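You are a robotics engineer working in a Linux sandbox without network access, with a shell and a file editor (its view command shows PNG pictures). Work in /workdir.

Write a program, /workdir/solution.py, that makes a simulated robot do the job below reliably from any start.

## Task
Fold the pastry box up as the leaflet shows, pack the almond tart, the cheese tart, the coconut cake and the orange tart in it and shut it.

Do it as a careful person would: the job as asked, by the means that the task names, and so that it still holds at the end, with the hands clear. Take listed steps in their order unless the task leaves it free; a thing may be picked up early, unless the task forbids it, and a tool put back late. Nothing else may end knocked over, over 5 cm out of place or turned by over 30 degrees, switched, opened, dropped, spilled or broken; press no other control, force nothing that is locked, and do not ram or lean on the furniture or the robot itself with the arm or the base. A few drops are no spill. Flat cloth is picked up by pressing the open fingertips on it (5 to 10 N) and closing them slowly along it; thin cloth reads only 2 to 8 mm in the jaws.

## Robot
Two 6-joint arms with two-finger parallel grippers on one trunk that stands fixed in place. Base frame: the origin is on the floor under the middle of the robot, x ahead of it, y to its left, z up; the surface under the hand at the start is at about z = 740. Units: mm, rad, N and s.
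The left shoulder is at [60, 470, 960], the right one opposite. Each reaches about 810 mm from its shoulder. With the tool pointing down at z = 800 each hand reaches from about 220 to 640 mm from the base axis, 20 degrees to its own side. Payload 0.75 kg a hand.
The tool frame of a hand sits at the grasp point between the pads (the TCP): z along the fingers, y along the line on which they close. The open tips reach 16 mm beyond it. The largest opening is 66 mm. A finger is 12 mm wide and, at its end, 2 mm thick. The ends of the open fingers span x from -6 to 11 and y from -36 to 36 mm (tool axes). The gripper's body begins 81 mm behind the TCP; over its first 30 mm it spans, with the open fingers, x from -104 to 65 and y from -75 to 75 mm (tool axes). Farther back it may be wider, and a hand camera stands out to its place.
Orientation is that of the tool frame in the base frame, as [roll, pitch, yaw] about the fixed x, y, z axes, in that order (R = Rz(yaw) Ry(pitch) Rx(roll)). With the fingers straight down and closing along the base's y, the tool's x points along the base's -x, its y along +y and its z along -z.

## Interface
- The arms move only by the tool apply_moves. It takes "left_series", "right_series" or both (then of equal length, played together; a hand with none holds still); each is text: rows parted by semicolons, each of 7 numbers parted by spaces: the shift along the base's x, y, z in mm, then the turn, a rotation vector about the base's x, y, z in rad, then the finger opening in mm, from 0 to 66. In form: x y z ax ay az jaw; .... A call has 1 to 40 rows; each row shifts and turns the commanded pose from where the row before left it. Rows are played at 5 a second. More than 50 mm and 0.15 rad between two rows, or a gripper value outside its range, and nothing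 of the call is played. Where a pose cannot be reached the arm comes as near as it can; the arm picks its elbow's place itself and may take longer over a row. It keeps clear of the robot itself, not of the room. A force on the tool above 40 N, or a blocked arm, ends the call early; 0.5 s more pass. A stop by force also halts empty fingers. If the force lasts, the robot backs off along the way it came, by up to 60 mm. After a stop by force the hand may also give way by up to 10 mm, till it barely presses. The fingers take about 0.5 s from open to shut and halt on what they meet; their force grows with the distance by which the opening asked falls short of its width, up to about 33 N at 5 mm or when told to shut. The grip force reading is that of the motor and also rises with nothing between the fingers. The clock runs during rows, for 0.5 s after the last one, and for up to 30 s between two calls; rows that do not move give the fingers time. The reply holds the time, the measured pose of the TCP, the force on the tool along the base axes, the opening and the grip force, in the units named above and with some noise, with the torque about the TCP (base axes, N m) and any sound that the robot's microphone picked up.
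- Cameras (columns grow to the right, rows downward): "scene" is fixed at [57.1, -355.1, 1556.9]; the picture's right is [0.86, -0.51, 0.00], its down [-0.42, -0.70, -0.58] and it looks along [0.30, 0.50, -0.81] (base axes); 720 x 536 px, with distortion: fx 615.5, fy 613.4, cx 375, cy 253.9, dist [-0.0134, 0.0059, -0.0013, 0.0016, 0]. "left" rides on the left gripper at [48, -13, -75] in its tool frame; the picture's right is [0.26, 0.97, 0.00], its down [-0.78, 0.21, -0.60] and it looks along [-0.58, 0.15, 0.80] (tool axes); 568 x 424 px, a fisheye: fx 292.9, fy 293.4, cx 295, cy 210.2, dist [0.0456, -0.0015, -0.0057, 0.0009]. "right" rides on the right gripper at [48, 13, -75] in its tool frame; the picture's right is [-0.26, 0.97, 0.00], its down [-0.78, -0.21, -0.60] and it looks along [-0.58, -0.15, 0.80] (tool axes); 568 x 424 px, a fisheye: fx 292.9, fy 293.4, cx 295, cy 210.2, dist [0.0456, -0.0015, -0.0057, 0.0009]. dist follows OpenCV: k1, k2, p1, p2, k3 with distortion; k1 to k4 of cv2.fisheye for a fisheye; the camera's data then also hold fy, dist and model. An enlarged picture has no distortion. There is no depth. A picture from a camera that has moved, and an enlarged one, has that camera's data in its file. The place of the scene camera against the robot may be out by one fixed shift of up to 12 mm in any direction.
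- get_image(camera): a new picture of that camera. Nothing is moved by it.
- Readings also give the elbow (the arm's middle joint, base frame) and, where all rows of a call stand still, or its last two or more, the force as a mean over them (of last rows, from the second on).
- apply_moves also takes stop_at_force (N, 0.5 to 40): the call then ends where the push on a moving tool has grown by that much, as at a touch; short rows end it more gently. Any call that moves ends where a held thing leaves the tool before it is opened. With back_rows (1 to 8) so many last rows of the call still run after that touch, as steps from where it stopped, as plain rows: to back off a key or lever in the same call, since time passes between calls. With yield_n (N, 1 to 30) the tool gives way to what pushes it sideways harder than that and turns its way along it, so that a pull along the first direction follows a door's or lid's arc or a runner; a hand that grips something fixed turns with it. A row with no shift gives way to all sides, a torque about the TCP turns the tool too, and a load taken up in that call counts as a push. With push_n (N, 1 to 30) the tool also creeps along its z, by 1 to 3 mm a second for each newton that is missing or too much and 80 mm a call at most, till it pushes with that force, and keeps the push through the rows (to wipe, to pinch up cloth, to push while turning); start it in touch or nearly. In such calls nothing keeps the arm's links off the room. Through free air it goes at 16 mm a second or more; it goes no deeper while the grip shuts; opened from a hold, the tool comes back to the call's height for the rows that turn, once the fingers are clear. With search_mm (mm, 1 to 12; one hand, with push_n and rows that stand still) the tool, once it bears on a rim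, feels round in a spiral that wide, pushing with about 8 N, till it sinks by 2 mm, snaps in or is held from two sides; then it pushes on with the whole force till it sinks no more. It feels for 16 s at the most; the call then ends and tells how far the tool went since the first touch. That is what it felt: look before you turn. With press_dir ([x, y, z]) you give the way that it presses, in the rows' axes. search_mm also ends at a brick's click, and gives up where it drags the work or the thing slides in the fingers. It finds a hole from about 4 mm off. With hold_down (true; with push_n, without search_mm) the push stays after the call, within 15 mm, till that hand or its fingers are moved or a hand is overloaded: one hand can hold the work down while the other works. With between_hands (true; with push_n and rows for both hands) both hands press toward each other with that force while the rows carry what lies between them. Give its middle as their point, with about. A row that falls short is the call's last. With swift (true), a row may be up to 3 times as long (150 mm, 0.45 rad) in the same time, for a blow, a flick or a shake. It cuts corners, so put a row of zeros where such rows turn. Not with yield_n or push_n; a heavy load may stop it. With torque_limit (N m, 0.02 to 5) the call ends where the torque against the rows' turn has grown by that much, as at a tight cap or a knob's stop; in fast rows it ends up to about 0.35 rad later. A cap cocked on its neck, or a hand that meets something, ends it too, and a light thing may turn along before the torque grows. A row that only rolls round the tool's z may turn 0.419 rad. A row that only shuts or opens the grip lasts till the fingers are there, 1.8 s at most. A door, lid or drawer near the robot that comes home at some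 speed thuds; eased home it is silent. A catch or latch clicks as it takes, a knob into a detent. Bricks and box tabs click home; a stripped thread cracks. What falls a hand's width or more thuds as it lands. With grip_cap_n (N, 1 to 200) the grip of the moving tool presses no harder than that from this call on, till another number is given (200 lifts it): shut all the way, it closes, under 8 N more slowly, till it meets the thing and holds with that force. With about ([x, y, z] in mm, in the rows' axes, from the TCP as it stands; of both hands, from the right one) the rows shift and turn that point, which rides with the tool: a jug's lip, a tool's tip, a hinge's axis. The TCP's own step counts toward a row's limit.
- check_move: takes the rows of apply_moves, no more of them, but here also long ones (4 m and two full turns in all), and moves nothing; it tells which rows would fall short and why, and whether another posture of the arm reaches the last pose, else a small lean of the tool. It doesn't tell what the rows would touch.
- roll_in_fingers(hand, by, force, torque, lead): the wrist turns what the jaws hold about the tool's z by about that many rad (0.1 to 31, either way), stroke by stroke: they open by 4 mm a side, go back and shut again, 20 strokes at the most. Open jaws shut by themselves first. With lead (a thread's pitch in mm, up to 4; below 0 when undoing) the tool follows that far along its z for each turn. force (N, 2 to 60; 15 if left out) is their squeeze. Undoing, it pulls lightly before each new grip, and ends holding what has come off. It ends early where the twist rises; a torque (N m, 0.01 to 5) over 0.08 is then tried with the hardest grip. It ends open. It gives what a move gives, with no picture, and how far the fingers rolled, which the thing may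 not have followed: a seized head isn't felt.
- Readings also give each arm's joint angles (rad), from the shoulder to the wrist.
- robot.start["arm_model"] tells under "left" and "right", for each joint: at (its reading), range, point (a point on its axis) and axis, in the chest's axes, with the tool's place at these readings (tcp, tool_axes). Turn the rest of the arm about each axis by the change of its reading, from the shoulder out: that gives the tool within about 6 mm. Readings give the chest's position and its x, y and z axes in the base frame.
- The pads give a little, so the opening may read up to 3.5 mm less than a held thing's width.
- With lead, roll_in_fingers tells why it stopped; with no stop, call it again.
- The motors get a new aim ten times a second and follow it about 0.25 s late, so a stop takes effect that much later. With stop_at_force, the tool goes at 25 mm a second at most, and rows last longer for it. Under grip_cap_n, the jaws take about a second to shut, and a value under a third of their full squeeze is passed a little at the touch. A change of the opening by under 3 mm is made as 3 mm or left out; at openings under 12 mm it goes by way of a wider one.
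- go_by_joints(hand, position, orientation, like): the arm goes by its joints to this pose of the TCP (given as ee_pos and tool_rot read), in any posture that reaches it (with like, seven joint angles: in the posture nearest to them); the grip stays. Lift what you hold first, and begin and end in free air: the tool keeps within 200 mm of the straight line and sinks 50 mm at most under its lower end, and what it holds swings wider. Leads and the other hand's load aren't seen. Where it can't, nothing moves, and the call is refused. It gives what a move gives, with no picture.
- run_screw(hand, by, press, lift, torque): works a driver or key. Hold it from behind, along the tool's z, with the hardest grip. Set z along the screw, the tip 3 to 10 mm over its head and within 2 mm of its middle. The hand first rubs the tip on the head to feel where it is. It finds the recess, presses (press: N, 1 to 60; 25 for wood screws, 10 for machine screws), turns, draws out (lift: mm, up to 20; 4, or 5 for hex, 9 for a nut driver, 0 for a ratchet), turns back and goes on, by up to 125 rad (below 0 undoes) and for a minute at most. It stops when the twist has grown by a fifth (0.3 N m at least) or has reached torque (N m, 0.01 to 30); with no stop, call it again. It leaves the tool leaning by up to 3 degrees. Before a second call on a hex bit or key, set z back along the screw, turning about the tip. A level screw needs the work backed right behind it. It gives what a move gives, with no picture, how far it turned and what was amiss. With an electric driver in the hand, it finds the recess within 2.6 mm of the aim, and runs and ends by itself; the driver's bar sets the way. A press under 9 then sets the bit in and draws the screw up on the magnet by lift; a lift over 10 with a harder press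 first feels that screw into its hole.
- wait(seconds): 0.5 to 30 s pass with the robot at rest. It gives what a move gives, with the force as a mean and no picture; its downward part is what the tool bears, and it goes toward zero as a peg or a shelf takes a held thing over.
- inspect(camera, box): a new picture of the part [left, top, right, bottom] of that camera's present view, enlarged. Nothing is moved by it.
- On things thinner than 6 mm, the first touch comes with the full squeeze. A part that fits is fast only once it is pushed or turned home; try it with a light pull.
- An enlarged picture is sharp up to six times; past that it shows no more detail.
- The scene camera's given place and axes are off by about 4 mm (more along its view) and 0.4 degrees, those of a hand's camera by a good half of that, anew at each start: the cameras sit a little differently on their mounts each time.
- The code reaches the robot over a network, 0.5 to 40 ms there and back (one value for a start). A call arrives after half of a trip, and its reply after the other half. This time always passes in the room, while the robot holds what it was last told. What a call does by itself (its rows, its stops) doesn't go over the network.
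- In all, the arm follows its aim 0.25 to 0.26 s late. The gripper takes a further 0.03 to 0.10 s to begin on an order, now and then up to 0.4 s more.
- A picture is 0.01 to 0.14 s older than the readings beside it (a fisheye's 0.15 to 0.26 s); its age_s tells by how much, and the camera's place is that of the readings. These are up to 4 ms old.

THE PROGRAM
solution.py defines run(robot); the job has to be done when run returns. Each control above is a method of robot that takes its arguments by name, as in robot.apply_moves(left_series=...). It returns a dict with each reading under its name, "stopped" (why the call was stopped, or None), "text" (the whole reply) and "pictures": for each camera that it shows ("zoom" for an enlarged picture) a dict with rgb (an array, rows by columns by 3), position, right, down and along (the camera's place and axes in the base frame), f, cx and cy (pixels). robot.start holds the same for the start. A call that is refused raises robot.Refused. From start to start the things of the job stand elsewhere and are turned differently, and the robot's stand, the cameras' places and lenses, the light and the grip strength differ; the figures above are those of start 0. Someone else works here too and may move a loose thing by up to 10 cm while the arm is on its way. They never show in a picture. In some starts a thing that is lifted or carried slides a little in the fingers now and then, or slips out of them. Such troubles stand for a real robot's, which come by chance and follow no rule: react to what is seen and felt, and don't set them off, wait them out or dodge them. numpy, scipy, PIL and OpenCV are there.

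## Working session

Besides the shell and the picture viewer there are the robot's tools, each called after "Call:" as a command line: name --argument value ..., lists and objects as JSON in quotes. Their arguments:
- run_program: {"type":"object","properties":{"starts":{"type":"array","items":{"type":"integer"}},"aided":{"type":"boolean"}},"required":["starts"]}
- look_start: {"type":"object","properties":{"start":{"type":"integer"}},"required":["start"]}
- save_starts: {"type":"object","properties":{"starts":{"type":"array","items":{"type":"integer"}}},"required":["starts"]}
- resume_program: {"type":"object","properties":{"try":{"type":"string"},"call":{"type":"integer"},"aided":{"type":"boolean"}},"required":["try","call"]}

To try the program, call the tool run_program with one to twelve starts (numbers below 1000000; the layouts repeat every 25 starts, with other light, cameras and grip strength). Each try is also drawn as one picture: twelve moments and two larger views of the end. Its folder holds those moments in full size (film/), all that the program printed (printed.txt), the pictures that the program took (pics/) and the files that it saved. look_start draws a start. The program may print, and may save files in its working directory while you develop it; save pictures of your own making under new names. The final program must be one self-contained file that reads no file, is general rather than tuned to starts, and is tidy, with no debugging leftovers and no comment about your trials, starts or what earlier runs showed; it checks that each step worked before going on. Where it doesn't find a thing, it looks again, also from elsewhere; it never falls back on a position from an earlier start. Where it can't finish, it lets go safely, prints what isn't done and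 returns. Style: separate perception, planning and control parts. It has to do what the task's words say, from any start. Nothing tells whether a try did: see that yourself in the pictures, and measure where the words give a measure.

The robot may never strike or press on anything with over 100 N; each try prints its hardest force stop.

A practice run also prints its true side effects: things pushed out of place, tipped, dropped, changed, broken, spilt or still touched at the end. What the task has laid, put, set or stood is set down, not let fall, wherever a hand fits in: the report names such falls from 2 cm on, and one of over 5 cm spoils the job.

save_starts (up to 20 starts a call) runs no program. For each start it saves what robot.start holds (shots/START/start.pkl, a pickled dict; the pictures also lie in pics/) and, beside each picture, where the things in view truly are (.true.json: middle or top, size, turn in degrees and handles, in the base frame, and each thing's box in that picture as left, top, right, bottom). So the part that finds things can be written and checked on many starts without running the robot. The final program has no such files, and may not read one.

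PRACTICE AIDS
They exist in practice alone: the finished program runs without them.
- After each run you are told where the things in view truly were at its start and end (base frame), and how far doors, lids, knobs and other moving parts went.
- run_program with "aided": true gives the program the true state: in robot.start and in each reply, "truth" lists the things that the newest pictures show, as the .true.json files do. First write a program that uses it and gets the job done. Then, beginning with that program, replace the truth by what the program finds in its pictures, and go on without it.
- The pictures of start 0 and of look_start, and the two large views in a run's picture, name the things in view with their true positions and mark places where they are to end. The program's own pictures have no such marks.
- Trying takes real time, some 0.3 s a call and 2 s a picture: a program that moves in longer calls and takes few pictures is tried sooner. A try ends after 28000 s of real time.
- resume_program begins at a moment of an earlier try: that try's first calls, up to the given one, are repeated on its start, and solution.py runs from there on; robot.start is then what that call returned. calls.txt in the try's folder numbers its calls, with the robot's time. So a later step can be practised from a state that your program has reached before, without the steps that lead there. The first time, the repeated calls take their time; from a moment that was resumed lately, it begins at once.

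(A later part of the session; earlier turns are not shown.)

```bash
cd /workdir && cat src/d2_plan_folds.py src/c2_find_box.py
```

```text
# ---------------------------------------------------------------------------
# Planning: the hands' poses for each fold. A crease keeps only about two thirds
# of a bend, and that only if it is held a while, so each one is bent well past square.
# ---------------------------------------------------------------------------

# Where the box is stood so that the left hand can work on it and the right one hold it: x, y and heading.
BACK_WALL_PLACE, FRONT_WALL_PLACE = (310, 288, -2), (378, 288, -20)
LEFT_SIDE_PLACE, RIGHT_SIDE_PLACE = (370, 274, -4), (355, 195, -197)
# Where along each side the hand works, and how far it leans so as to clear the lid.
ROLLING_SPOT = {"left": (-25, 14), "right": (8, 0)}
# A back ear's angle, and the heading, tilt and roll with which the hand then passes under the lid's wing.
EAR_PUSH = {"left": [(-15, -100, 40, 0), (55, -80, 40, 0), (120, -75, 40, 0), (146, -63, 40, 0)],
            "right": [(-35, 120, 42, 0), (0, 102, 42, -10), (40, 75, 35, -25), (75, 45, 28, -35),
                      (110, 30, 25, -35), (146, 25, 30, -28)]}


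def by_finger(point, heading, tilt, jaw, flip=1, finger=-1):
    """The pose of a hand that leans along its closing line, with its rear (-1) or fore (1) fingertip at a point."""
    return pointing(point, leaning(heading, tilt), -flip * level(heading)) @ pose((0, finger * flip * jaw / 2, 0))


def swung(name, angle, point):
    """Where a point of a panel goes as its crease bends."""
    return carry(hinge(PANELS[name].pivot, PANELS[name].axis, angle), point)


def workable(hand, poses, jaw, box):
    """Whether the arm can go through these poses with all but its fingers clear."""
    joints = None
    for tip in poses:
        try:
            joints = backward(hand, tip, joints)
        except Unreachable:
            return False
        points = arm_points(hand, joints, jaw)
        if not within_range(joints, JOINT_MARGIN) or gaps(points[2 * len(FINGER):], box).min() < 4 or stand_gaps(points).min() < 18:
            return False
    return True


def first_workable(hand, options, jaw, box):
    for poses in options:
        if workable(hand, poses, jaw, box):
            return poses
    raise Unreachable(f"the {hand} hand has no room")


def holding_down(box, force):
    """The pose in which the right hand's open fingers press a flat part of the box on the table."""
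    spots = [("right inner", (0, -190)), ("right outer", (0, -125)), ("right inner", (30, -200)),
             ("right inner", (-25, -205)), ("floor", (0, -50)), ("back", (97, -60)), ("right front ear", (-97, -120))]
    points = [carry(box.frame, (*spot, CARD)) for name, spot in spots if box.panel_frames()[name][2, 2] > 0.995]
    for swing, point, tilt in itertools.product((0, 20, 40), points, range(25, 55, 5)):
        heading = bearing_from("right", point) + swing
        tip = pointing(point, leaning(heading, tilt), level(heading + 90))
        try:
            joints = backward("right", tip)
        except Unreachable:
            continue
        postures = joints, joints + joint_give("right", joints, -force * EZ)
        if joints[4] > rad(18) and all(
                within_range(q, 0.07) and stand_gaps(arm_points("right", q, JAW_MAX)).min() > 20 for q in postures):
            return tip @ pose((-4, 0, 0))
    raise Unreachable("the right hand cannot hold the box")


def front_grip(box, raised=0):
    """The pose of the right hand that has the box by the near end of its front wall, and has raised that by an angle."""
    y, heading, tilt = (-72, 90, 45) if box.frame[1, 1] > 0 else (38, -90, 41)
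    return box.frame @ hinge(WALL_X * EX, EY, raised) @ pointing((-WALL_X - 1, y, 46), leaning(heading, tilt), level(heading + 90))


def prising(box, wall):
    """Poses in which a fingertip comes down beside the edge of a wall's left ear, meets it and takes it up."""
    edge = vec(92 * END[wall], EAR_EDGE, 0)
    way = [edge + (0, 10, 60), edge + (0, 8, 12), edge + (0, 6, -2),
           *(swung(f"left {wall} ear", angle, edge) for angle in (0, 15, 30, 45)), edge + (0, 20, 55)]
    return first_workable("left", ([box.frame @ by_finger(point, -90, 12, JAW_MAX, flip) for point in way]
                                   for flip in (1, -1)), JAW_MAX, box)


def wall_grip(box, wall, wall_angle=0, ear_angle=None, slant=39):
    """The pose of the hand that has a wall by its left ear, which is raised enough for the hand to clear the table."""
    end, ear = END[wall], f"left {wall} ear"
    if ear_angle is None:
        ear_angle = np.interp(wall_angle, (0, 20, 45, 70, 90, 115, 134), (54, 48, 35, 15, 0, -8, -12))
    grip = pointing((end * (WALL_X + 32), 116, CARD / 2), -level(90 - slant * end), end * EZ)
    return box.folded({wall: wall_angle, ear: ear_angle}).panel_frames()[ear] @ grip


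def beside_ear(box, grip):
    """The pose from which the open hand comes level to a grip on a left ear."""
    return shifted(grip, 32 * box.frame[:3, 1] + 2 * EZ)


def carrying(box, place):
    """Poses in which the hand comes to the raised back ear, has it, and has brought the flat blank to a place."""
    def poses(slant, roll):
        grip, there = (rolled(wall_grip(state, "back", slant=slant), roll) for state in (box, box.at(*place)))
        return [drawn_back(beside_ear(box, grip), 45), grip, blend(grip, there, 0.5), there]

    return first_workable("left", itertools.starmap(poses, itertools.product((0, -25, 25), (0, 180))), JAW_MAX, box)


def wall_push(box, wall, angle):
    """The pose of the shut fingers that push a wall over to an angle."""
    point = swung(wall, angle, (END[wall] * (WALL_X + 49), 68 if wall == "back" else 22, -4))
    if wall == "back":
        return box.frame @ rolled(pointing(point, leaning(-150, np.interp(angle, (90, 145), (52, 32))), level(120)), -40)
    point[2] = max(point[2], 50 * (angle < 90))
    return box.frame @ pointing(point, leaning(0, 6), EY)


def ear_push(box, side, angle):
    """The pose of the shut fingers that push a back ear round, low down so that its wall stays up."""
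    s, marks = SIGN[side], np.array(EAR_PUSH[side], float).T
    heading, tilt, roll = (np.interp(angle, marks[0], values) for values in marks[1:])
    point = vec(WALL_X - 51 * np.sin(rad(angle)), s * (EAR_Y + 51 * np.cos(rad(angle))), 12)
    return box.frame @ rolled(pointing(point, leaning(heading, tilt), s * level(heading)), roll)


def ear_grip(box, side, angle):
    """The pose of the hand that has a front ear from above."""
    s, ear = SIGN[side], f"{side} front ear"
    return box.folded({ear: angle}).panel_frames()[ear] @ pointing((-WALL_X - 35, s * 122, CARD / 2), EX, -EZ)


def lid_push(box, angle):
    """The pose of the shut fingers that tip the upright lid forward."""
    point = carry(box.folded({"back": 91, "lid": angle}).panel_frames()["lid"], (245, 60, -3))
    return pointing(point, leaning(box.heading - 100, 60), level(box.heading))


def side_frame(box, side):
    """The box's frame, turned so that this side lies toward its y."""
    return rolled(box.frame, 90 - 90 * SIGN[side])


def side_angles(side, outer, curl):
    """The creases of a side whose inner wall is curled over from the outer one by an angle."""
    top = np.interp(curl, (0, 170, 180), (0, 76, 90))
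    return {f"{side} outer": outer, f"{side} top": top, f"{side} inner": curl - top}


def side_panels(outer, curl):
    """The frames of a side's outer and inner wall in its side frame."""
    frames = Box(0, 0, 0, side_angles("left", outer, curl)).panel_frames()
    return [shifted(frames[f"left {part}"], -TABLE * EZ) for part in ("outer", "inner")]


def under_side(box, side, depth, height):
    """The pose of the open hand whose lower fingertip is this deep under a side's free edge."""
    return side_frame(box, side) @ by_finger((-37 if side == "left" else 22, SIDE_EDGE - depth, height), -90, 36, JAW_MAX)


def side_grip(box, side, outer, curl):
    """The pose of the hand that has a side's inner wall by its free edge."""
    x, slant = (-37, 8) if side == "left" else (22, 0)
    grip = pointing((x, SIDE_EDGE - 29, CARD / 2), level(slant - 90), -EZ)
    return side_frame(box, side) @ side_panels(outer, curl)[1] @ grip


def rolling(box, side, outer, curl, back_off=0):
    """The pose and opening that have a side's outer wall at one angle and its inner wall curled over by another.

    The fore fingertip drives the inner wall; the rear one comes to keep the outer wall from springing open.
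    """
    outer_wall, inner_wall = side_panels(outer, curl)
    x, lean = ROLLING_SPOT[side]
    fore = carry(inner_wall, (x, np.interp(curl, (80, 115, 155), (196, 204, 213)), -back_off))
    rear = carry(outer_wall, (x, OUTER_Y + 33, 0))
    rear[2] = min(rear[2], fore[2])
    tilt, jaw = deg(np.arctan2(fore[2] - rear[2], rear[1] - fore[1])), min(np.linalg.norm(rear - fore), JAW_MAX)
    if tilt > 50:
        tilt, jaw = 50, JAW_MAX
    return side_frame(box, side) @ by_finger(fore, -90, tilt, jaw, finger=1) @ hinge(np.zeros(3), EY, -lean), jaw


def over_wall(box, side, height, spot=None):
    """The pose of the hand astride a finished side."""
    x, lean = spot or ROLLING_SPOT[side]
    return side_frame(box, side) @ pointing((x, EAR_Y, height), leaning(0, lean), EY)


def on_ridge(box, side):
    """The pose of the open hand whose fingers lie across a finished side, bearing on the inner edge of its top."""
    return side_frame(box, side) @ pointing((-8 * SIGN[side], 85, RIM), leaning(-90, 55), EX) @ pose((-9.6, 0, 14))


def tuck_grip(box, side):
    """The pose of the hand that has the tuck by its corner on one side."""
    s = SIGN[side]
    return box.panel_frames()["tuck"] @ pointing((TUCK_X + 30, s * 54, CARD / 2), -level(s * 52), -EZ)


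def wing_grip(box, side, angle):
    """The pose of the hand that has a wing."""
    s, wing = SIGN[side], f"{side} wing"
    return box.folded({wing: angle}).panel_frames()[wing] @ pointing((208, s * 110, CARD / 2), -level(s * 42), -EZ)


def wing_push(box, side, angle):
    """The pose and opening with which one fingertip pushes a wing round, the other coming to back up the lid."""
    s = SIGN[side]
    point = swung(f"{side} wing", angle, (214, s * (WING_Y + 36), 0))
    jaw = np.interp(angle, (90, 148), (52, point[2]))
    return box.panel_frames()["lid"] @ pointing(point - EZ * jaw / 2, -level(s * 42), -EZ), jaw
# ---------------------------------------------------------------------------
# Perception: the box, and the calibration that its flat blank gives
# ---------------------------------------------------------------------------

# Where each kind of crease can come to rest, in degrees.
CREASE_RANGE = {"front": (0, 99), "back": (0, 99), "ear": (-33, 111), "outer": (0, 90), "top": (0, 84), "inner": (0, 105),
                "lid": (-36, 93), "tuck": (0, 111), "wing": (-6, 111)}


def likely_places(views, box, shift, swing, count=4, step=7.0):
    """The places within a shift (mm) and a swing (degrees) of the box's where the pictures most look like it."""
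    shifts = np.arange(-shift, shift + 1, step)
    grid = np.stack(np.meshgrid(shifts, shifts, [0], indexing="ij"), -1)
    swings = np.arange(-swing, swing + 1, 2.5)
    scores = np.zeros((len(swings), len(shifts), len(shifts)))
    middle = box.frame[:3, 3]
    for view in views:
        points, tangents = edges_in_sight(view, box).placed(box)
        some = slice(None, None, 1 + len(points) // 110)
        for score, angle in zip(scores, swings):
            motion = hinge(middle, EZ, angle)
            score += view.support(carry(motion, points[some]) + grid, tangents[some] @ motion[:3, :3].T,
                                  0.6 * step * view.scale(middle))[0].mean(2)
    peaks = np.argwhere(scores == ndimage.maximum_filter(scores, 5))
    peaks = peaks[np.argsort(-scores[tuple(peaks.T)])[:count]]
    return [box.at(box.x + shifts[i], box.y + shifts[j], box.heading + swings[k]) for k, i, j in peaks]


def fit_view(view, box, shift, swing):
    """Place a view by the flat blank alone. Tells whether it shows the blank."""
    given, middle = view.frame, pose(box.frame[:3, 3])
    spread, best = vec(30, 30, 20, 0.07, 0.07, 0.1), (0, given)
    for place in likely_places([view], box, shift, swing, step=10.0):
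        start, values = box.frame @ inverse(place.frame) @ given, np.zeros(6)

        def misses(values):
            view.frame = middle @ nudge(values) @ inverse(middle) @ start
            return match.misses(box)

        view.frame = start
        for reach in (16, 12, 8, 5, 3, 2.5):
            match = Match(view, box, reach)
            values = solve(misses, values, 0, spread, reach / 4, rounds=3)
            hits = np.sum(np.abs(misses(values)) < 1)
        if hits > max(best[0], 110, 0.5 * len(match.expected)):
            best = hits, view.frame
        if hits > max(200, 0.65 * len(match.expected)):
            break
    hits, view.frame = best
    return hits > 0


def fit_mount(views):
    """How far a hand's camera sits from its given place, by the outline of the open fingertips in its pictures."""
    points, tangents = [], []
    for s in (-1, 1):
        for depth in np.arange(2, 24, 1.5):
            points += [(6.5 + 0.22 * depth, s * (35.1 + 0.39 * depth), -0.4 - depth),
                       (-3.1 - 0.21 * depth, s * 33, -0.4 - depth), (0.26 * depth - 1.6, s * 33, -0.4)]
            tangents += [(-0.22 * s, -0.39, s), (-0.21 * s, 0, -s), (-s, 0, 0)]
    points, tangents = np.array(points), np.array(tangents)
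    light = np.percentile([view.rgb.mean(2) for view in views], 70, axis=0).astype(np.float32)
    given = np.mean([inverse(forward(view.camera, view.joints)) @ view.read for view in views], 0)
    view, shift = copy.copy(views[0]), np.zeros(3)

    def pixels(shift, points=points):
        view.frame = given @ pose(shift)
        return view.project(points)

    for reach in (22, 16, 10, 6, 4, 3):
        across = unit(pixels(shift, points + 0.1 * tangents) - pixels(shift))[:, ::-1] * (1, -1)
        line = pixels(shift)[:, None] + across[:, None] * np.arange(-reach, reach, 0.1)[:, None]
        profile = cv2.remap(light, np.float32(line), None, cv2.INTER_LINEAR)
        found = line[np.arange(len(line)), ndimage.gaussian_filter1d(profile, 6, axis=1, order=1).argmin(1)]
        shift = solve(lambda shift: ((pixels(shift) - found) * across).sum(1), shift, 0, np.full(3, 3.0), reach / 3)
    return shift


class Calibration:
    """How the joints differ from their motors' readings, and the hands' cameras from their given places."""

    SPREAD = np.concatenate([rad([1.2, 1.2, 1.2, 3, 1.5, 3])] * 2 + [vec(0.4, 0.4, 0.4, *rad([0.25] * 3))] * 2)

    def __init__(self, values):
        rows = np.reshape(values, (4, 6))
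        self.offsets, self.mounts = dict(zip(HANDS, rows)), dict(zip(HANDS, rows[2:]))

    def place(self, view):
        true = forward(view.camera, view.joints + self.offsets[view.camera])
        view.frame = true @ inverse(forward(view.camera, view.joints)) @ view.read @ nudge(self.mounts[view.camera])
        return view


def calibrate(views, box):
    """The calibration and the blank's place that agree with views placed by the blank, and how well each agrees."""
    seen = [inverse(view.frame) @ box.frame for view in views]
    corners = vec((0, 150, 0), (0, -150, 0), (200, 0, 0), (-100, 0, 0))
    mounts = [(*fit_mount([view for view in views if view.camera == hand]), 0, 0, 0) for hand in HANDS]

    def apply(values):
        calibration = Calibration(values[4:])
        for view in views:
            calibration.place(view)
        return box.at(*values[:3])

    def corner_misses(values):
        goal = carry(apply(values).frame, corners)
        return np.ravel([carry(view.frame @ local, corners) - goal for view, local in zip(views, seen)])

    def edge_misses(values):
        blank, bloom = apply(values), values[3]
        return np.concatenate([match.misses(blank) for match in matches]) + bloom

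    values = prior = np.concatenate([(box.x, box.y, box.heading), np.zeros(13), *mounts])
    spread = np.concatenate([(50, 50, 20, 0.3), Calibration.SPREAD])
    for tolerance in (20, 8, 3):
        values = solve(corner_misses, values, prior, spread * tolerance, tolerance)
    for reach in (5, 3, 2.5):
        matches = [Match(view, apply(values), reach) for view in views]
        values = solve(edge_misses, values, prior, spread / 2, 1.0, rounds=3)
    blank = apply(values)
    return Calibration(values[4:]), blank, np.array([agreement([match], blank) for match in matches])


def agreement(matches, box):
    """The share of the box's edges in sight that the pictures bear out."""
    hits = sum(np.sum(np.abs(match.misses(box)) < 1.5) for match in matches)
    return hits / max(sum(len(match.expected) for match in matches), 100)


def likeness(view, box):
    """How much a view looks like the box. Edges that fall together in the picture count only once."""
    points, tangents = edges_in_sight(view, box).placed(box)
    support, shown = view.support(points, tangents, 2)
    pixels = view.project(points)
    pairs = KDTree(pixels).query_pairs(9, output_type="ndarray")
    nearness = np.exp(-np.sum((pixels[pairs[:, 0]] - pixels[pairs[:, 1]]) ** 2, 1) / 30)
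    return np.sum((support - 0.15 * shown) / (1 + np.bincount(pairs.ravel(), nearness.repeat(2), len(pixels))))


def likely_angles(views, box, creases):
    """The box with these creases at the angles where the pictures most look like it."""
    def score(trial):
        surprise = sum(min(abs(trial.angles[name] - box.angles[name]), 30) for name in creases)
        return sum(likeness(view, trial) for view in views) - 0.05 * surprise

    def swept(order):
        best = box
        for name in order:
            low, high = CREASE_RANGE[name.split()[-1]]
            best = max((best.folded({name: angle}) for angle in np.arange(low, high + 1, 3.0)), key=score)
        return best

    return max(map(swept, {tuple(creases), tuple(creases[::-1])}), key=score)


def refine(views, box, reaches, creases=()):
    """The box with its place, its raised walls and these creases fitted to the edges nearby, and how well it agrees."""
    bent = [name for name in NAMES if name in creases or name in END and box.angles[name]]
    values = prior = vec(box.x, box.y, box.heading, *(box.angles[name] for name in bent))
    spread = vec(20, 20, 10, *[4] * len(bent))

    def built(values):
        return box.at(*values[:3]).folded(dict(zip(bent, values[3:])))

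    def misses(values):
        trial = built(values)
        return np.concatenate([match.misses(trial) for match in matches])

    for reach in reaches:
        matches = [Match(view, built(values), reach) for view in views]
        values = solve(misses, values, prior, spread, reach / 3, rounds=2)
    return built(values), agreement(matches, built(values))


def follow_box(views, box, creases):
    """The box as the views show it now, with these creases sought anew, and how well it agrees."""
    creases = [name for name in NAMES if name in creases and not box.fast(name)]

    def fitted(trial):
        trial = likely_angles(views, refine(views, trial, (9, 6, 4))[0], creases)
        return refine(views, trial, (6, 4, 3, 3), creases)

    fits = [fitted(likely_places(views, box, 20, 7.5, 1, 5.0)[0])]
    if fits[0][1] < 0.6:
        fits += [fitted(place) for place in likely_places(views, box, 126, 35, 3)]
    return max(fits, key=lambda fit: fit[1])
```

```bash
cd /workdir && ls runs | tail -8 && cat tools/brief.sh && grep -n "" runs/068_start2/printed.txt | sed -n '/## 14/,$p' | cut -c1-220 | head -60
```

```text
067_start20
067_start7
068_start0
068_start15
068_start2
068_start20
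068_start23
068_start7
#!/bin/bash
# usage: brief.sh RUNNUMBER [taillines]
for R in /workdir/runs/$1*; do echo "=== $(basename $R) $(grep '^##' $R/printed.txt | tail -1)"; grep -E 'NOTE|Trouble|GAVE' $R/printed.txt | grep -v 'held thing left.*\[\]\|click, click' | cut -c1-150; grep -v '^ *$' $R/printed.txt | tail -${2:-4} | cut -c1-200; done
244:## 14 bringing the box to the tray
245:  431 l [-33 -91 30] e[1 -1 -0] F4 j43.9 box=(363,193,742,168,0) lid=-10.8
246:  432 l [-32 -90 30] e[2 -0 -0] F9 j8.4 box=(363,195,742,168,0) Ri=86.2
247:  433 l [-48 -79 31] e[1 -1 0] F11 j8.4 box=(349,200,743,128,0)
248:  434 l [-50 -75 31] e[1 -1 -0] F12 j8.4 box=(333,204,743,89,1)
249:  435 l [-78 -87 31] e[-0 1 0] F18 j8.4 box=(321,72,744,89,1)
250:  436 l [-34 -89 94] e[0 1 1] F9 j30.4 box=(321,73,741,89,0) Rt=93.0
251:  443 LOOK 0.76 [325.1  76.2  89.4] [321.  73.  89.] F=91 B=92(89) lid=-16(-10) tuck=55 LF=90 RF=90 LB=90 RB=90 Lo=90 Lt=90(93) Li=90(87) Ro=90 Rt=90(93) Ri=90(86) Lw=91(88) Rw=90 0.5s
252:== ck 15 call 443 t 903.4
253:## 15 packing the almond tart
254:  450 r [-262 -31 35] e[-1 -2 2] F9 j65.8 
255:  451 r [-262 -31 33] e[-1 -2 -1] F9 j65.8 
256:  452 r [-261 -30 33] e[1 -1 0] F9 j65.8 
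257:  453 r [-257 -34 12] e[-0 -1 0] F9 j65.8 
258:  454 r [-255 -34 12] e[2 -1 0] F6 j43.2 
259:  455 r [-271 -17 111] e[-0 2 -3] F7 j42.6 alm=(328,-205,855,1)
260:  456 r [-118 -28 135] e[0 3 -2] F13 j42.6 alm=(346,-54,879,1)
261:  458 LOOK 0.60 [325.9  76.3  88.8] [321.  73.  89.] F=91 B=93(89) lid=-16(-10) tuck=55 LF=90 RF=90 LB=90 RB=90 Lo=90 Lt=90(93) Li=90(87) Ro=90 Rt=90(93) Ri=90(86) Lw=91(88) Rw=90 1.2s
262:  459 r [-38 -29 96] e[-1 2 -1] F18 j42.6 alm=(348,25,841,0)
263:  460 r [-22 -27 37] e[-0 4 -1] F19 j42.6 alm=(347,42,782,0)
264:  461 r [-19 -28 37] e[3 3 -1] F11 j42.6 alm=(348,45,783,1)
265:  462 r [-20 -31 37] e[1 0 -1] F7 j42.6 alm=(350,43,783,1)
266:  463 r [-24 -29 9] e[-3 2 -3] F15 j42.6 alm=(349,39,754,1)
267:  464 r [-23 -29 8] e[-2 2 -3] F15 j58.6 
268:  465 r [-38 -33 99] e[-1 -2 1] F22 j58.6 
269:Trouble in packing the almond tart: the pastry is not on its spot.
270:  468 r [-40 -34 99] e[-1 -1 0] F7 j65.6 
271:  469 r [-45 -35 126] e[-1 -2 1] F9 j65.6 
272:  470 r [-51 -35 153] e[-1 -2 2] F8 j65.6 
273:  471 r [-57 -35 179] e[-1 -2 2] F8 j65.6 
274:  479 LOOK 0.74 [325.   76.7  89.2] [321.  73.  89.] F=91 B=92(89) lid=-16(-10) tuck=55 LF=90 RF=90 LB=90 RB=90 Lo=90 Lt=90(93) Li=90(87) Ro=90 Rt=90(93) Ri=90(86) Lw=91(88) Rw=90 0.5s
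275:Trouble in packing the almond tart: a pastry is not to be seen.
276:  508 LOOK 0.77 [324.6  76.6  89.1] [321.  73.  89.] F=90 B=92(89) lid=-16(-10) tuck=55 LF=90 RF=90 LB=90 RB=90 Lo=90 Lt=90(93) Li=90(87) Ro=90 Rt=90(93) Ri=90(86) Lw=91(88) Rw=90 0.4s
277:Trouble in packing the almond tart: a pastry is not to be seen.
278:  537 LOOK 0.77 [324.8  76.8  89.1] [321.  73.  89.] F=90 B=92(89) lid=-16(-10) tuck=55 LF=90 RF=90 LB=90 RB=90 Lo=90 Lt=90(93) Li=90(87) Ro=90 Rt=90(93) Ri=90(86) Lw=91(88) Rw=90 0.4s
279:Trouble in packing the almond tart: a pastry is not to be seen.
280:  566 LOOK 0.74 [324.9  76.7  89.1] [321.  73.  89.] F=90 B=92(89) lid=-16(-10) tuck=55 LF=90 RF=90 LB=90 RB=90 Lo=90 Lt=90(93) Li=90(87) Ro=90 Rt=90(93) Ri=90(86) Lw=91(88) Rw=90 0.4s
281:GAVE UP
282:                                                                                                                                                                                                                        
```

```bash
cd /workdir && cat src/c1_views.py; ls runs/068_start2/pics | tail -30; cat solution.py
```

```text
# ---------------------------------------------------------------------------
# Perception: pictures and the edges in them
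# ---------------------------------------------------------------------------

EDGE_WAYS = 12


def nudge(values):
    return pose(values[:3], turn(values[3:]))


class View:
    """One picture: its lens, its place as read and as it truly is (frame), and its edges."""

    def __init__(self, picture, camera, joints=None):
        self.camera, self.joints = camera, joints
        self.read = pose(picture["position"], np.column_stack([picture[k] for k in ("right", "down", "along")]))
        self.frame = self.read
        self.focal = vec(picture["f"], picture.get("fy") or picture["f"])
        self.centre = vec(picture["cx"], picture["cy"])
        self.fisheye, self.bend = picture.get("model") == "fisheye", picture.get("dist")
        self.rgb = cv2.GaussianBlur(np.asarray(picture["rgb"], np.float32), (0, 0), 0.7)
        light = self.rgb.mean(2)
        warmth = (self.rgb[..., 0] - self.rgb[..., 2]) / (light + 40)
        self.shade = np.dstack([np.log(light + 25), 1.5 * cv2.GaussianBlur(warmth, (0, 0), 0.8)])
        dark = (light < 0.36 * min(np.percentile(light, 75), 190)).astype(np.uint8)
        self.blind = cv2.dilate(cv2.erode(dark, np.ones((7, 7))), np.ones((15, 15)))
        self.blind[:4] = self.blind[-4:] = self.blind[:, :4] = self.blind[:, -4:] = 1
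        self.maps = {}

    def project(self, points):
        x, y, z = np.moveaxis(carry(inverse(self.frame), points), -1, 0)
        if self.fisheye:
            out = np.hypot(x, y) + 1e-9
            angle = np.minimum(np.arctan2(out, z), 1.5)
            scale = angle * np.polyval([*self.bend[::-1], 1], angle * angle) / out
            x, y = x * scale, y * scale
        else:
            x, y = x / np.maximum(z, 1), y / np.maximum(z, 1)
            if self.bend is not None:
                k1, k2, p1, p2, k3 = self.bend
                rr = np.minimum(x * x + y * y, 2)
                scale = 1 + rr * (k1 + rr * (k2 + rr * k3)) + 2 * p1 * y + 2 * p2 * x
                x, y = x * scale + p2 * rr, y * scale + p1 * rr
        return np.stack([x, y], -1) * self.focal + self.centre

    def cells(self, pixels):
        height, width = self.blind.shape
        return (np.clip(pixels[..., 1] + 0.5, 0, height - 1).astype(int),
                np.clip(pixels[..., 0] + 0.5, 0, width - 1).astype(int))

    def scale(self, point):
        """Pixels for each millimetre at a point."""
        return self.focal[0] / np.linalg.norm(point - self.frame[:3, 3], axis=-1)

    def edge_map(self, spread):
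        """For each direction of an edge, how surely a sharp one runs within `spread` pixels of each pixel."""
        spread = int(round(spread))
        if spread not in self.maps:
            sharp = self.shade - cv2.GaussianBlur(self.shade, (0, 0), 3)
            du, dv = (cv2.Scharr(sharp, -1, *way) / 32 for way in ((1, 0), (0, 1)))
            total = (du * du + dv * dv).sum(2) + 1e-9
            strength = total / (total + 0.015 ** 2)
            disc = cv2.getStructuringElement(cv2.MORPH_ELLIPSE, (2 * spread + 1,) * 2)
            layers = []
            for way in np.arange(EDGE_WAYS) * np.pi / EDGE_WAYS:
                across = ((dv * np.float32(np.cos(way)) - du * np.float32(np.sin(way))) ** 2).sum(2) / total
                layer = cv2.dilate(cv2.GaussianBlur(strength * across ** 8, (0, 0), 1), disc)
                layers.append(cv2.GaussianBlur(layer, (0, 0), 0.3 + 0.6 * spread))
            self.maps[spread] = np.array(layers) - np.mean(layers, 0)
        return self.maps[spread]

    def support(self, points, tangents, spread):
        """How surely the picture shows an edge at each of these points, and whether it shows the point at all."""
        pixels = self.project(points)
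        du, dv = np.moveaxis(self.project(points + tangents) - pixels, -1, 0)
        way = np.rint(np.arctan2(dv, du) / np.pi * EDGE_WAYS).astype(int) % EDGE_WAYS
        rows, columns = self.cells(pixels)
        shown = self.blind[rows, columns] == 0
        return self.edge_map(spread)[way, rows, columns] * shown, shown


class Edges:
    """Points along the edges of the panels, in the flat blank."""

    def __init__(self, panel, crease, points, tangents):
        self.panel, self.crease, self.points, self.tangents = panel, crease, points, tangents

    def part(self, keep):
        return Edges(self.panel[keep], self.crease[keep], self.points[keep], self.tangents[keep])

    def placed(self, box):
        frames = box.stacked_frames()[self.panel]
        return (np.einsum("nij,nj->ni", frames[:, :3, :3], self.points) + frames[:, :3, 3],
                np.einsum("nij,nj->ni", frames[:, :3, :3], self.tangents))


def make_edges(step=4.0):
    rows = []
    for index, (name, panel) in enumerate(PANELS.items()):
        joined = [other for other in NAMES[1:] if name in (other, PANELS[other].parent)]
        for a, b in zip(panel.outline, np.roll(panel.outline, -1, 0)):
            length, tangent = np.linalg.norm(b - a), vec(*unit(b - a), 0)
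            crease = [NAMES.index(other) for other in joined if abs(tangent @ PANELS[other].axis) > 0.999
                      and abs(np.cross(tangent, vec(*a, 0) - PANELS[other].pivot)[2]) < 0.1]
            for along in np.linspace(2.5, length - 2.5, int((length - 4) / step) + 1) if length > 8 else ():
                rows.append((index, crease[0] if crease else 0, vec(*a, CARD / 2) + tangent * along, tangent))
    edges = Edges(*map(np.array, zip(*rows)))
    x, y, _ = np.abs(edges.points.T)
    return edges.part((y < SIDE_EDGE - 1) | (np.abs(x - TAB_X) > 16))


EDGES = make_edges()


def edges_in_sight(view, box, panels=NAMES):
    """The edges of these panels that no other panel hides from a view."""
    bent = np.abs([box.angles[name] for name in NAMES]) > 30
    edges = EDGES.part(((EDGES.crease == 0) | bent[EDGES.crease]) & np.isin(NAMES, panels)[EDGES.panel])
    backs = np.linalg.inv(box.stacked_frames())
    eyes = (backs @ view.frame[:, 3])[:, :3]
    sight = unit(eyes[edges.panel] - edges.points)
    rim_shows = (np.cross(edges.tangents, EZ) * sight).sum(1) > 0
    edges.points[:, 2] += np.sign(sight[:, 2]) * np.where(rim_shows & (edges.crease == 0), 0.25, 0.5) * CARD
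    points = edges.placed(box)[0]
    rays = view.frame[:3, 3] - points
    clear = np.abs((edges.tangents * sight).sum(1)) < 0.95
    for height in (TABLE + 40, STAND_TOP):
        clear &= points[:, 0] + rays[:, 0] * np.maximum(height - points[:, 2], 0) / np.maximum(rays[:, 2], 1) > STAND_X + 8
    for index, (back, eye) in enumerate(zip(backs, eyes)):
        local = carry(back, points)
        depth = local[:, 2] - CARD / 2
        share = depth / (local[:, 2] - eye[2] + 1e-9)
        hit = local + share[:, None] * (eye - local)
        clear &= (edges.panel == index) | (share < 1e-4) | (share > 1) | (PANELS[NAMES[index]].outside(hit) > 0.5)
    return edges.part(clear)


class Match:
    """The box's edges, each paired with the strongest edge of a picture within reach (in pixels) across it."""

    def __init__(self, view, box, reach, panels=NAMES):
        edges = edges_in_sight(view, box, panels)
        edges = edges.part(view.blind[view.cells(view.project(edges.placed(box)[0]))] == 0)
        points, tangents = edges.placed(box)
        pixels = view.project(points)
        along = unit(view.project(points + tangents) - pixels + 1e-9)
        across = along[:, ::-1] * (1, -1)
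        step = max(0.2, reach / 25)
        offsets = np.arange(-reach - 3, reach + 3, step)
        line = pixels[:, None] + across[:, None] * offsets[:, None]
        strength = np.zeros(line.shape[:2])
        if len(line):
            profile = np.mean([cv2.remap(view.shade, np.float32(line + k * along[:, None]), None, cv2.INTER_LINEAR,
                                         borderMode=cv2.BORDER_REPLICATE) for k in (-1.5, 0, 1.5)], 0)
            slope = ndimage.gaussian_filter1d(profile, max(0.6 / step, 1), axis=1, order=1) / step
            strength = np.linalg.norm(slope, axis=2) * (view.blind[view.cells(line)] == 0)
        peak = (strength >= np.roll(strength, 1, 1)) & (strength > np.roll(strength, -1, 1)) & (strength > 0.01)
        merit = peak * np.minimum(strength, 0.08) * np.maximum(0, 1 - 0.6 * (offsets / reach) ** 2)
        merit[:, np.abs(offsets) > reach] = 0
        found = merit.max(1) > 0
        self.view, self.expected, self.edges, self.across = view, edges.panel, edges.part(found), across[found]
        self.pixels = line[np.arange(len(line)), merit.argmax(1)][found]

    def misses(self, box):
        return ((self.view.project(self.edges.placed(box)[0]) - self.pixels) * self.across).sum(1)


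def solve(misses, start, prior, spread, tolerance, rounds=4):
    """The values that make the misses small, outliers aside, and lie near the prior, by the measure of spread."""
    values = np.array(start, float)
    for _ in range(rounds):
        now = misses(values) / tolerance
        slopes = np.array([misses(values + step) / tolerance - now for step in np.diag(spread) * 1e-4]) / 1e-4
        weighted = slopes / (1 + now * now) ** 1.5
        normal = weighted @ slopes.T + 4 * np.eye(len(values))
        values -= spread * np.linalg.solve(normal, weighted @ now + 4 * (values - prior) / spread)
    return values
571_right.json
571_right.png
574_right.json
574_right.png
577_right.json
577_right.png
580_right.json
580_right.png
585_right.json
585_right.png
588_right.json
588_right.png
591_right.json
591_right.png
594_right.json
594_right.png
597_right.json
597_right.png
601_right.json
601_right.png
604_right.json
604_right.png
607_right.json
607_right.png
610_right.json
610_right.png
615_right.json
615_right.png
618_right.json
618_right.png
import sys; sys.path.insert(0,'/workdir/dev')
from harness import *
@guarded
def run(robot):
    job=drive(robot)
```

```bash
cd /workdir && ls runs/068_start2/pics/*.png | awk -F/ '{print $4}' | tr '\n' ' ' | cut -c600-; echo; grep -n "Trouble" runs/068_start2{0,3}/printed.txt | head; cat > /tmp/mont.py <<'E'
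import sys,cv2,numpy as np
cols=int(sys.argv[1]); k=float(sys.argv[2]); ims=[]
for f in sys.argv[3:]:
    im=cv2.imread(f); im=cv2.resize(im,(int(568*k),int(424*k)),interpolation=cv2.INTER_AREA); cv2.putText(im,'/'.join(f.split('/')[-3::2])[-26:],(4,14),0,.45,(0,255,0),1); ims.append(im)
while len(ims)%cols: ims.append(0*ims[0])
cv2.imwrite('/tmp/m1.png',np.vstack([np.hstack(ims[i:i+cols]) for i in range(0,len(ims),cols)]))
E
cp /tmp/mont.py tools/mont.py
```

```text
_right.png 445_left.png 448_right.png 466_left.png 469_right.png 474_right.png 477_right.png 489_right.png 492_right.png 495_right.png 498_right.png 508_right.png 517_right.png 526_right.png 529_right.png 532_right.png 535_right.png 538_right.png 541_right.png 544_right.png 547_right.png 550_right.png 556_right.png 559_right.png 562_right.png 565_right.png 568_right.png 571_right.png 574_right.png 577_right.png 580_right.png 585_right.png 588_right.png 591_right.png 594_right.png 597_right.png 601_right.png 604_right.png 607_right.png 610_right.png 615_right.png 618_right.png 

runs/068_start20/printed.txt:270:Trouble in packing the almond tart: the pastry is not on its spot.
runs/068_start20/printed.txt:276:Trouble in packing the almond tart: a pastry is not to be seen.
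runs/068_start20/printed.txt:278:Trouble in packing the almond tart: a pastry is not to be seen.
runs/068_start20/printed.txt:280:Trouble in packing the almond tart: the pastry is no longer where it was.
runs/068_start23/printed.txt:63:Trouble in raising the front wall: the crease of the left front ear stands at 7 degrees.
runs/068_start23/printed.txt:343:Trouble in packing the orange tart: the pastry is not on its spot.
runs/068_start23/printed.txt:349:Trouble in packing the orange tart: a pastry is not to be seen.
runs/068_start23/printed.txt:351:Trouble in packing the orange tart: a pastry is not to be seen.
runs/068_start23/printed.txt:353:Trouble in packing the orange tart: a pastry is not to be seen.
```

```bash
cd /workdir && P=runs/068_start2/pics; tools/py tools/mont.py 3 0.9 $P/489_right.png $P/492_right.png $P/498_right.png $P/508_right.png $P/517_right.png $P/526_right.png $P/529_right.png $P/550_right.png $P/547_right.png
```

```text
(no output)
```

View /tmp/m1.png

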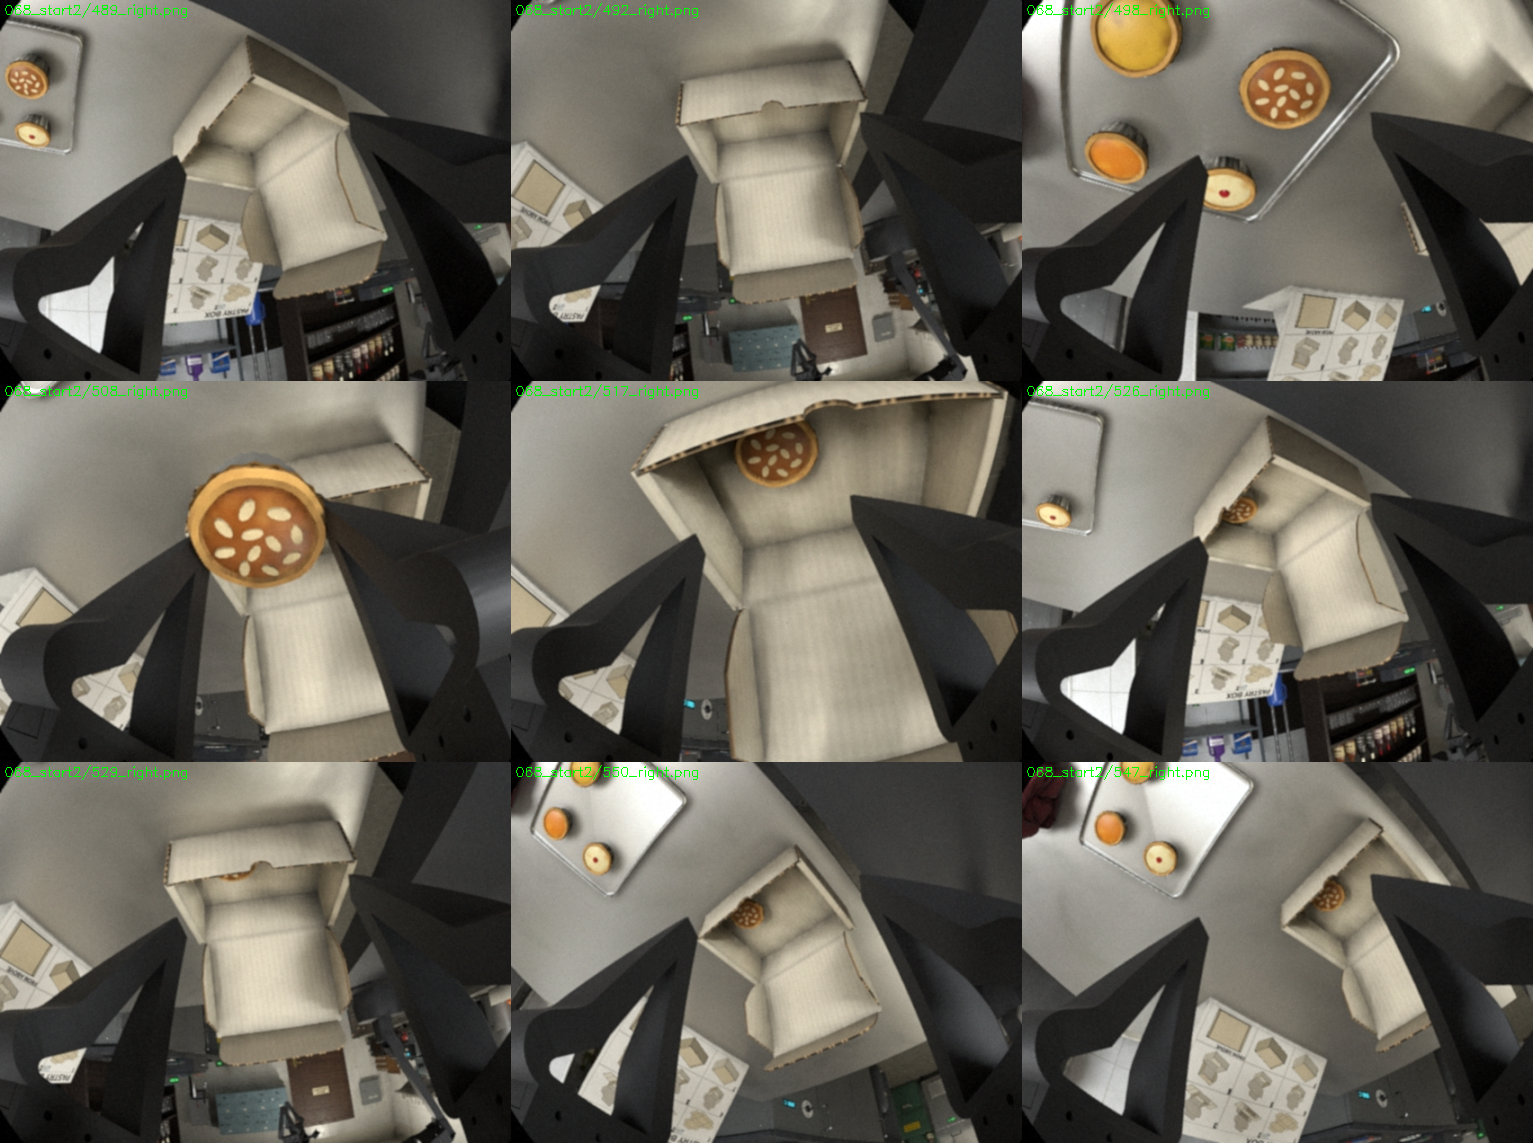

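```bash
cd /workdir && sed -n '/## 15/,$p' runs/068_start20/printed.txt | cut -c1-110 | head -19; echo; sed -n '/## 15/,$p' runs/068_start23/printed.txt | grep -v LOOK | cut -c1-100 | head -64
```

```text
## 15 packing the almond tart
  434 r [-378 -79 32] e[1 0 -1] F10 j65.9 
  435 r [-378 -81 32] e[1 -1 -1] F5 j65.9 
  436 r [-377 -81 33] e[2 -2 -0] F1 j65.9 
  437 r [-379 -80 32] e[1 -0 -1] F3 j65.9 
  438 r [-376 -80 13] e[-2 2 1] F10 j65.9 
  439 r [-376 -81 13] e[-1 1 1] F10 j65.9 
  440 r [-373 -83 12] e[2 -1 0] F4 j65.9 
  441 r [-372 -83 12] e[2 -2 0] F4 j65.9 
  442 r [-372 -83 12] e[2 -2 0] F4 j45.2 
  443 r [-394 -73 113] e[-2 1 -1] F7 j41.0 alm=(393,-327,855,1)
  444 r [-123 -29 134] e[-5 2 -3] F15 j41.0 alm=(359,-55,876,1)
  446 LOOK 0.68 [325.9  77.3  87. ] [335.  78.  88.] F=87(91) B=94(89) lid=-16(-12) tuck=53(55) LF=90 RF=90 LB
  447 r [-42 -32 96] e[-5 -1 -2] F19 j41.0 alm=(363,25,838,1)
  448 r [-25 -32 35] e[-4 -1 -2] F19 j41.0 alm=(364,38,782,42)
  449 r [-20 -32 38] e[1 -1 0] F21 j41.0 alm=(364,43,784,41)
  450 r [-20 -32 38] e[1 -1 0] F3 j41.0 
  451 r [-23 -29 10] e[-2 2 -2] F9 j40.2 alm=(360,40,763,32)
  452 r [-24 -29 9] e[-2 2 -2] F14 j59.3 alm=(358,38,754,0)

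## 15 packing the almond tart
  465 r [-405 -112 35] e[-3 -0 3] F9 j66.0 
  466 r [-402 -113 32] e[-1 -1 -0] F9 j66.0 
  467 r [-391 -119 11] e[2 -3 -2] F9 j66.0 
  468 r [-391 -119 11] e[1 -2 -2] F3 j66.0 
  469 r [-392 -118 11] e[0 -2 -2] F8 j66.0 
  470 r [-392 -116 10] e[-0 1 -3] F13 j66.0 
  471 r [-393 -113 10] e[-1 4 -4] F5 j46.1 alm=(441,-323,755,0)
  472 r [-426 -92 110] e[-1 7 1] F11 j46.1 alm=(419,-356,854,0)
  473 r [-89 37 127] e[-7 5 -0] F10 j46.1 alm=(296,-17,871,0)
  476 r [4 35 93] e[-4 3 0] F15 j46.1 alm=(299,75,838,1)
  477 r [34 33 41] e[-5 1 2] F16 j46.1 alm=(302,105,786,1)
  478 r [37 32 39] e[-2 -0 -0] F16 j46.1 alm=(303,108,783,1)
  479 r [38 31 39] e[-0 -1 0] F4 j45.9 box=(333,76,741,88,0) alm=(304,110,784,1)
  480 r [40 33 17] e[1 1 4] F8 j46.1 alm=(303,111,762,1)
  481 r [42 33 17] e[3 1 4] F5 j58.8 alm=(303,112,754,0)
  482 r [9 34 94] e[1 2 1] F19 j59.0 box=(331,76,741,88,0)
== ck 16 call 484 t 978.2
## 16 packing the cheese tart
  491 r [-314 -109 32] e[-2 0 -0] F10 j64.9 tuck=49.6
  492 r [-311 -110 33] e[1 -1 0] F10 j64.9 
  493 r [-301 -114 14] e[0 -2 0] F9 j64.9 
  494 r [-300 -114 13] e[1 -2 0] F5 j64.9 
  495 r [-300 -114 13] e[1 -2 0] F5 j64.9 
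  496 r [-300 -114 14] e[1 -1 0] F3 j64.9 
  497 r [-300 -114 14] e[2 -1 1] F2 j46.1 
  498 r [-336 -98 107] e[1 4 -1] F13 j46.1 che=(424,-270,849,0)
  499 r [-87 -26 125] e[-4 5 -3] F13 j46.1 che=(359,-19,867,1)
  502 r [2 -28 90] e[-6 3 -3] F17 j46.1 che=(359,71,831,1)
  503 r [35 -27 37] e[-4 4 -3] F19 j46.1 che=(360,103,777,1)
  504 r [38 -31 39] e[-0 -0 -0] F19 j46.1 che=(364,108,780,0)
  505 r [41 -32 16] e[2 -1 3] F6 j46.1 che=(365,110,757,1)
  506 r [41 -31 13] e[2 0 -0] F18 j58.8 box=(333,76,741,88,0) che=(366,110,754,0)
  507 r [11 -30 97] e[4 1 4] F21 j59.0 box=(334,78,741,89,0) alm=(303,114,754,0) che=(366,112,754,0)
== ck 17 call 509 t 1009.5
## 17 packing the coconut cake
  516 r [-408 -28 34] e[-2 1 1] F7 j64.9 tuck=47.0
  517 r [-406 -28 33] e[-0 1 0] F5 j64.9 
  518 r [-401 -32 13] e[-1 -3 1] F8 j64.9 
  519 r [-400 -31 12] e[0 -2 0] F7 j64.9 
  520 r [-399 -31 13] e[1 -1 1] F8 j64.9 
  521 r [-399 -30 12] e[2 -1 0] F4 j64.9 
  522 r [-399 -30 12] e[2 -1 -0] F4 j47.4 
  523 r [-418 -27 111] e[2 2 -3] F8 j47.3 coc=(340,-347,854,1)
  524 r [-120 37 133] e[-2 5 -3] F12 j47.3 coc=(289,-47,877,1)
  527 r [-41 35 92] e[-4 3 -6] F16 j47.3 coc=(297,32,835,1)
  528 r [-25 36 32] e[-4 4 -6] F15 j47.3 coc=(297,48,775,1)
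  529 r [-22 34 34] e[-0 2 -4] F14 j47.3 coc=(299,52,778,0)
  530 r [-21 32 36] e[1 0 -2] F3 j47.3 coc=(301,53,779,0)
  531 r [-20 33 36] e[1 1 -2] F1 j47.3 
  532 r [-22 34 15] e[-0 2 3] F5 j47.3 coc=(299,51,758,0)
  533 r [-23 33 11] e[-2 1 -0] F6 j59.3 box=(332,76,741,88,0) alm=(301,113,754,0) che=(365,110,754,0
  534 r [-38 33 102] e[-1 1 5] F18 j59.3 
== ck 18 call 536 t 1042.2
## 18 packing the orange tart
  543 r [-319 -15 35] e[-1 -1 2] F9 j65.3 
  544 r [-317 -16 34] e[1 -2 1] F8 j65.3 
  545 r [-316 -16 34] e[2 -1 1] F4 j65.3 
  546 r [-316 -16 33] e[2 -2 0] F4 j65.3 
  547 r [-314 -12 10] e[-2 2 -1] F8 j65.3 
  548 r [-312 -15 11] e[-0 0 -1] F7 j65.3 
  549 r [-310 -15 12] e[2 0 -0] F5 j47.3 
  550 r [-331 -10 111] e[-0 2 -3] F8 j47.3 ora=(335,-258,855,0)
  551 r [-119 -26 133] e[-1 5 -3] F12 j47.3 ora=(357,-46,877,0)
```

```bash
cd /workdir && sed -n '/## 12/,$p' runs/068_start0/printed.txt | cut -c1-230 | head -36; echo; sed -n '/## 14/,$p' runs/068_start15/printed.txt | cut -c1-140 | head -26
```

```text
## 12 folding the wings
  360 r [62 57 221] e[-2 3 -0] F15 j51.5 box=(360,196,741,165,0) F=90.0 B=89.9
  361 r [63 55 220] e[-0 1 -1] F15 j51.5 
  362 r [64 54 220] e[0 0 -2] F10 j1.7 
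  364 l [65 -111 144] e[1 -1 1] F5 j51.0 
  365 l [65 -111 143] e[1 -1 -0] F5 j1.7 Rw=-0.0
  366 l [54 -109 143] e[1 -1 0] F12 j1.7 lid=-0.3 Rw=22.0
  367 l [37 -148 190] e[-1 -1 1] F8 j29.7 Rw=20.3
  369 l [51 -89 148] e[-2 -18 -1] F15 j45.6 box=(380,182,742,159,0) Rw=60.9
  370 l [49 -86 147] e[-4 -15 -1] F23 j45.6 box=(380,179,742,157,0) B=91.3 tuck=-3.6 Rw=36.9
  371 l [47 -85 148] e[-6 -14 -1] F24 j45.9 
  372 l [46 -84 148] e[-7 -13 -1] F29 j45.9 box=(380,177,742,157,0)
  call 373 NOTE stopped in row 2 (left hand): the arm was blocked; the commanded pose is now the measured  []
Trouble in folding the wings: a move ended early: stopped in row 2 (left hand): the arm was blocked; the commanded pose is now the measured one.
  374 l [45 -82 148] e[0 3 0] F10 j50.7 box=(394,170,744,160,1) lid=-2.4 tuck=1.8
  375 l [50 -92 167] e[4 7 -2] F11 j50.7 box=(390,201,752,160,6) lid=1.1 tuck=-1.6
  376 l [51 -100 190] e[5 13 -1] F13 j50.7 box=(397,231,766,160,14) Rw=31.5
  377 l [53 -106 212] e[7 22 0] F17 j50.7 box=(398,259,781,160,21) lid=-0.4 tuck=-3.0
  378 r [37 50 243] e[-1 -5 14] F9 j31.9 box=(406,275,782,156,20) tuck=-1.3 Rw=26.3
  379 r [40 70 259] e[2 -2 12] F18 j31.9 box=(404,274,782,155,20)
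  380 r [40 88 278] e[2 -1 13] F18 j31.9 
  381 r [41 104 297] e[1 -3 13] F17 j31.9 
  391 LOOK 0.79 [ 379.8  321.3 -207. ] [385. 324. 153.] F=88(90) B=92 LF=90 RF=90 LB=90 RB=90 Lo=90 Lt=90(93) Li=90(86) Ro=90 Rt=90(93) Ri=90(87) Rw=31(23) 6.9s
Trouble in folding the wings: the right arm is too short for [278. 261. 997.].
  399 LOOK 0.68 [ 382.1  320.7 -206.2] [385. 324. 153.] F=87(90) B=91 LF=90 RF=90 LB=90 RB=90 Lo=90 Lt=90(93) Li=90(86) Ro=90 Rt=90(93) Ri=90(87) Rw=31(23) 0.3s
Trouble in folding the wings: the right arm is too short for [280. 260. 997.].
  407 LOOK 0.73 [ 380.   321.7 -206.9] [385. 324. 153.] F=89 B=91 LF=90 RF=90 LB=90 RB=90 Lo=90 Lt=90(93) Li=90(86) Ro=90 Rt=90(93) Ri=90(87) Rw=31(23) 0.4s
Trouble in folding the wings: the right arm is too short for [278. 262. 997.].
  415 LOOK 0.70 [ 381.1  320.9 -206.7] [385. 324. 153.] F=91 B=91 LF=90 RF=90 LB=90 RB=90 Lo=90 Lt=90(93) Li=90(86) Ro=90 Rt=90(93) Ri=90(87) Rw=31(23) 0.3s
GAVE UP
                                                                                                                                                                                                                                      

## 14 bringing the box to the tray
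  424 l [-32 -92 29] e[2 -2 -1] F5 j44.0 box=(346,200,742,168,0) lid=-10.5
  425 l [-32 -92 29] e[2 -2 -1] F6 j8.5 Ri=86.3
  426 l [-45 -82 30] e[4 -2 -1] F12 j8.5 box=(336,208,743,131,0)
  427 l [-48 -77 31] e[3 1 0] F13 j8.5 box=(327,211,744,93,1)
  428 l [-63 -78 30] e[2 1 -1] F15 j8.5 box=(299,115,744,93,0)
  429 l [-33 -91 93] e[1 -1 0] F8 j30.5 box=(299,115,741,93,0) Rt=93.1
  436 LOOK 0.79 [305.4 112.7  92.3] [299. 115.  93.] F=90 B=91 lid=-13(-10) tuck=56 LF=90 RF=90 LB=90 RB=90 Lo=90 Lt=90(93) Li=90(86) Ro=90 
== ck 15 call 436 t 895.6
## 15 packing the almond tart
  446 r [-146 -87 32] e[-0 -0 -0] F12 j64.3 
  447 r [-137 -91 12] e[-1 -0 -1] F13 j64.3 
  448 r [-135 -92 14] e[0 -2 0] F15 j64.3 
  449 r [-134 -90 14] e[2 -0 0] F8 j64.3 
  450 r [-134 -91 14] e[2 -0 0] F3 j64.3 
  451 r [-133 -91 14] e[2 -0 1] F2 j46.9 alm=(392,-22,755,1)
  452 r [-173 -76 108] e[-2 2 -0] F15 j46.8 alm=(380,-64,850,1)
  453 r [-83 -27 126] e[-1 4 -2] F16 j46.8 alm=(329,23,869,1)
  455 LOOK 0.62 [309.3 113.5  95.4] [299. 115.  93.] F=87(91) B=93(89) lid=-13(-10) tuck=56 LF=90 RF=90 LB=90 RB=90 Lo=90 Lt=90(93) Li=90(86
  456 r [7 -26 92] e[-1 5 -1] F23 j46.8 alm=(329,115,835,1)
  457 r [37 -28 37] e[-2 3 -2] F28 j46.8 alm=(328,145,779,1)
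  458 r [39 -30 38] e[0 1 -1] F30 j46.8 box=(301,118,741,94,0) alm=(329,147,781,1)
  459 r [39 -29 34] e[0 2 -5] F21 j46.8 alm=(329,148,778,1)
  460 r [40 -30 37] e[1 1 -2] F17 j46.8 
Trouble in packing the almond tart: a joint of the right arm ends before [ 61.  69.  34.  21.  53. -43.].
  461 r [-141 -80 116] e[-1 -1 6] F17 j43.5 box=(307,132,741,100,0) alm=(393,-29,857,11)
```

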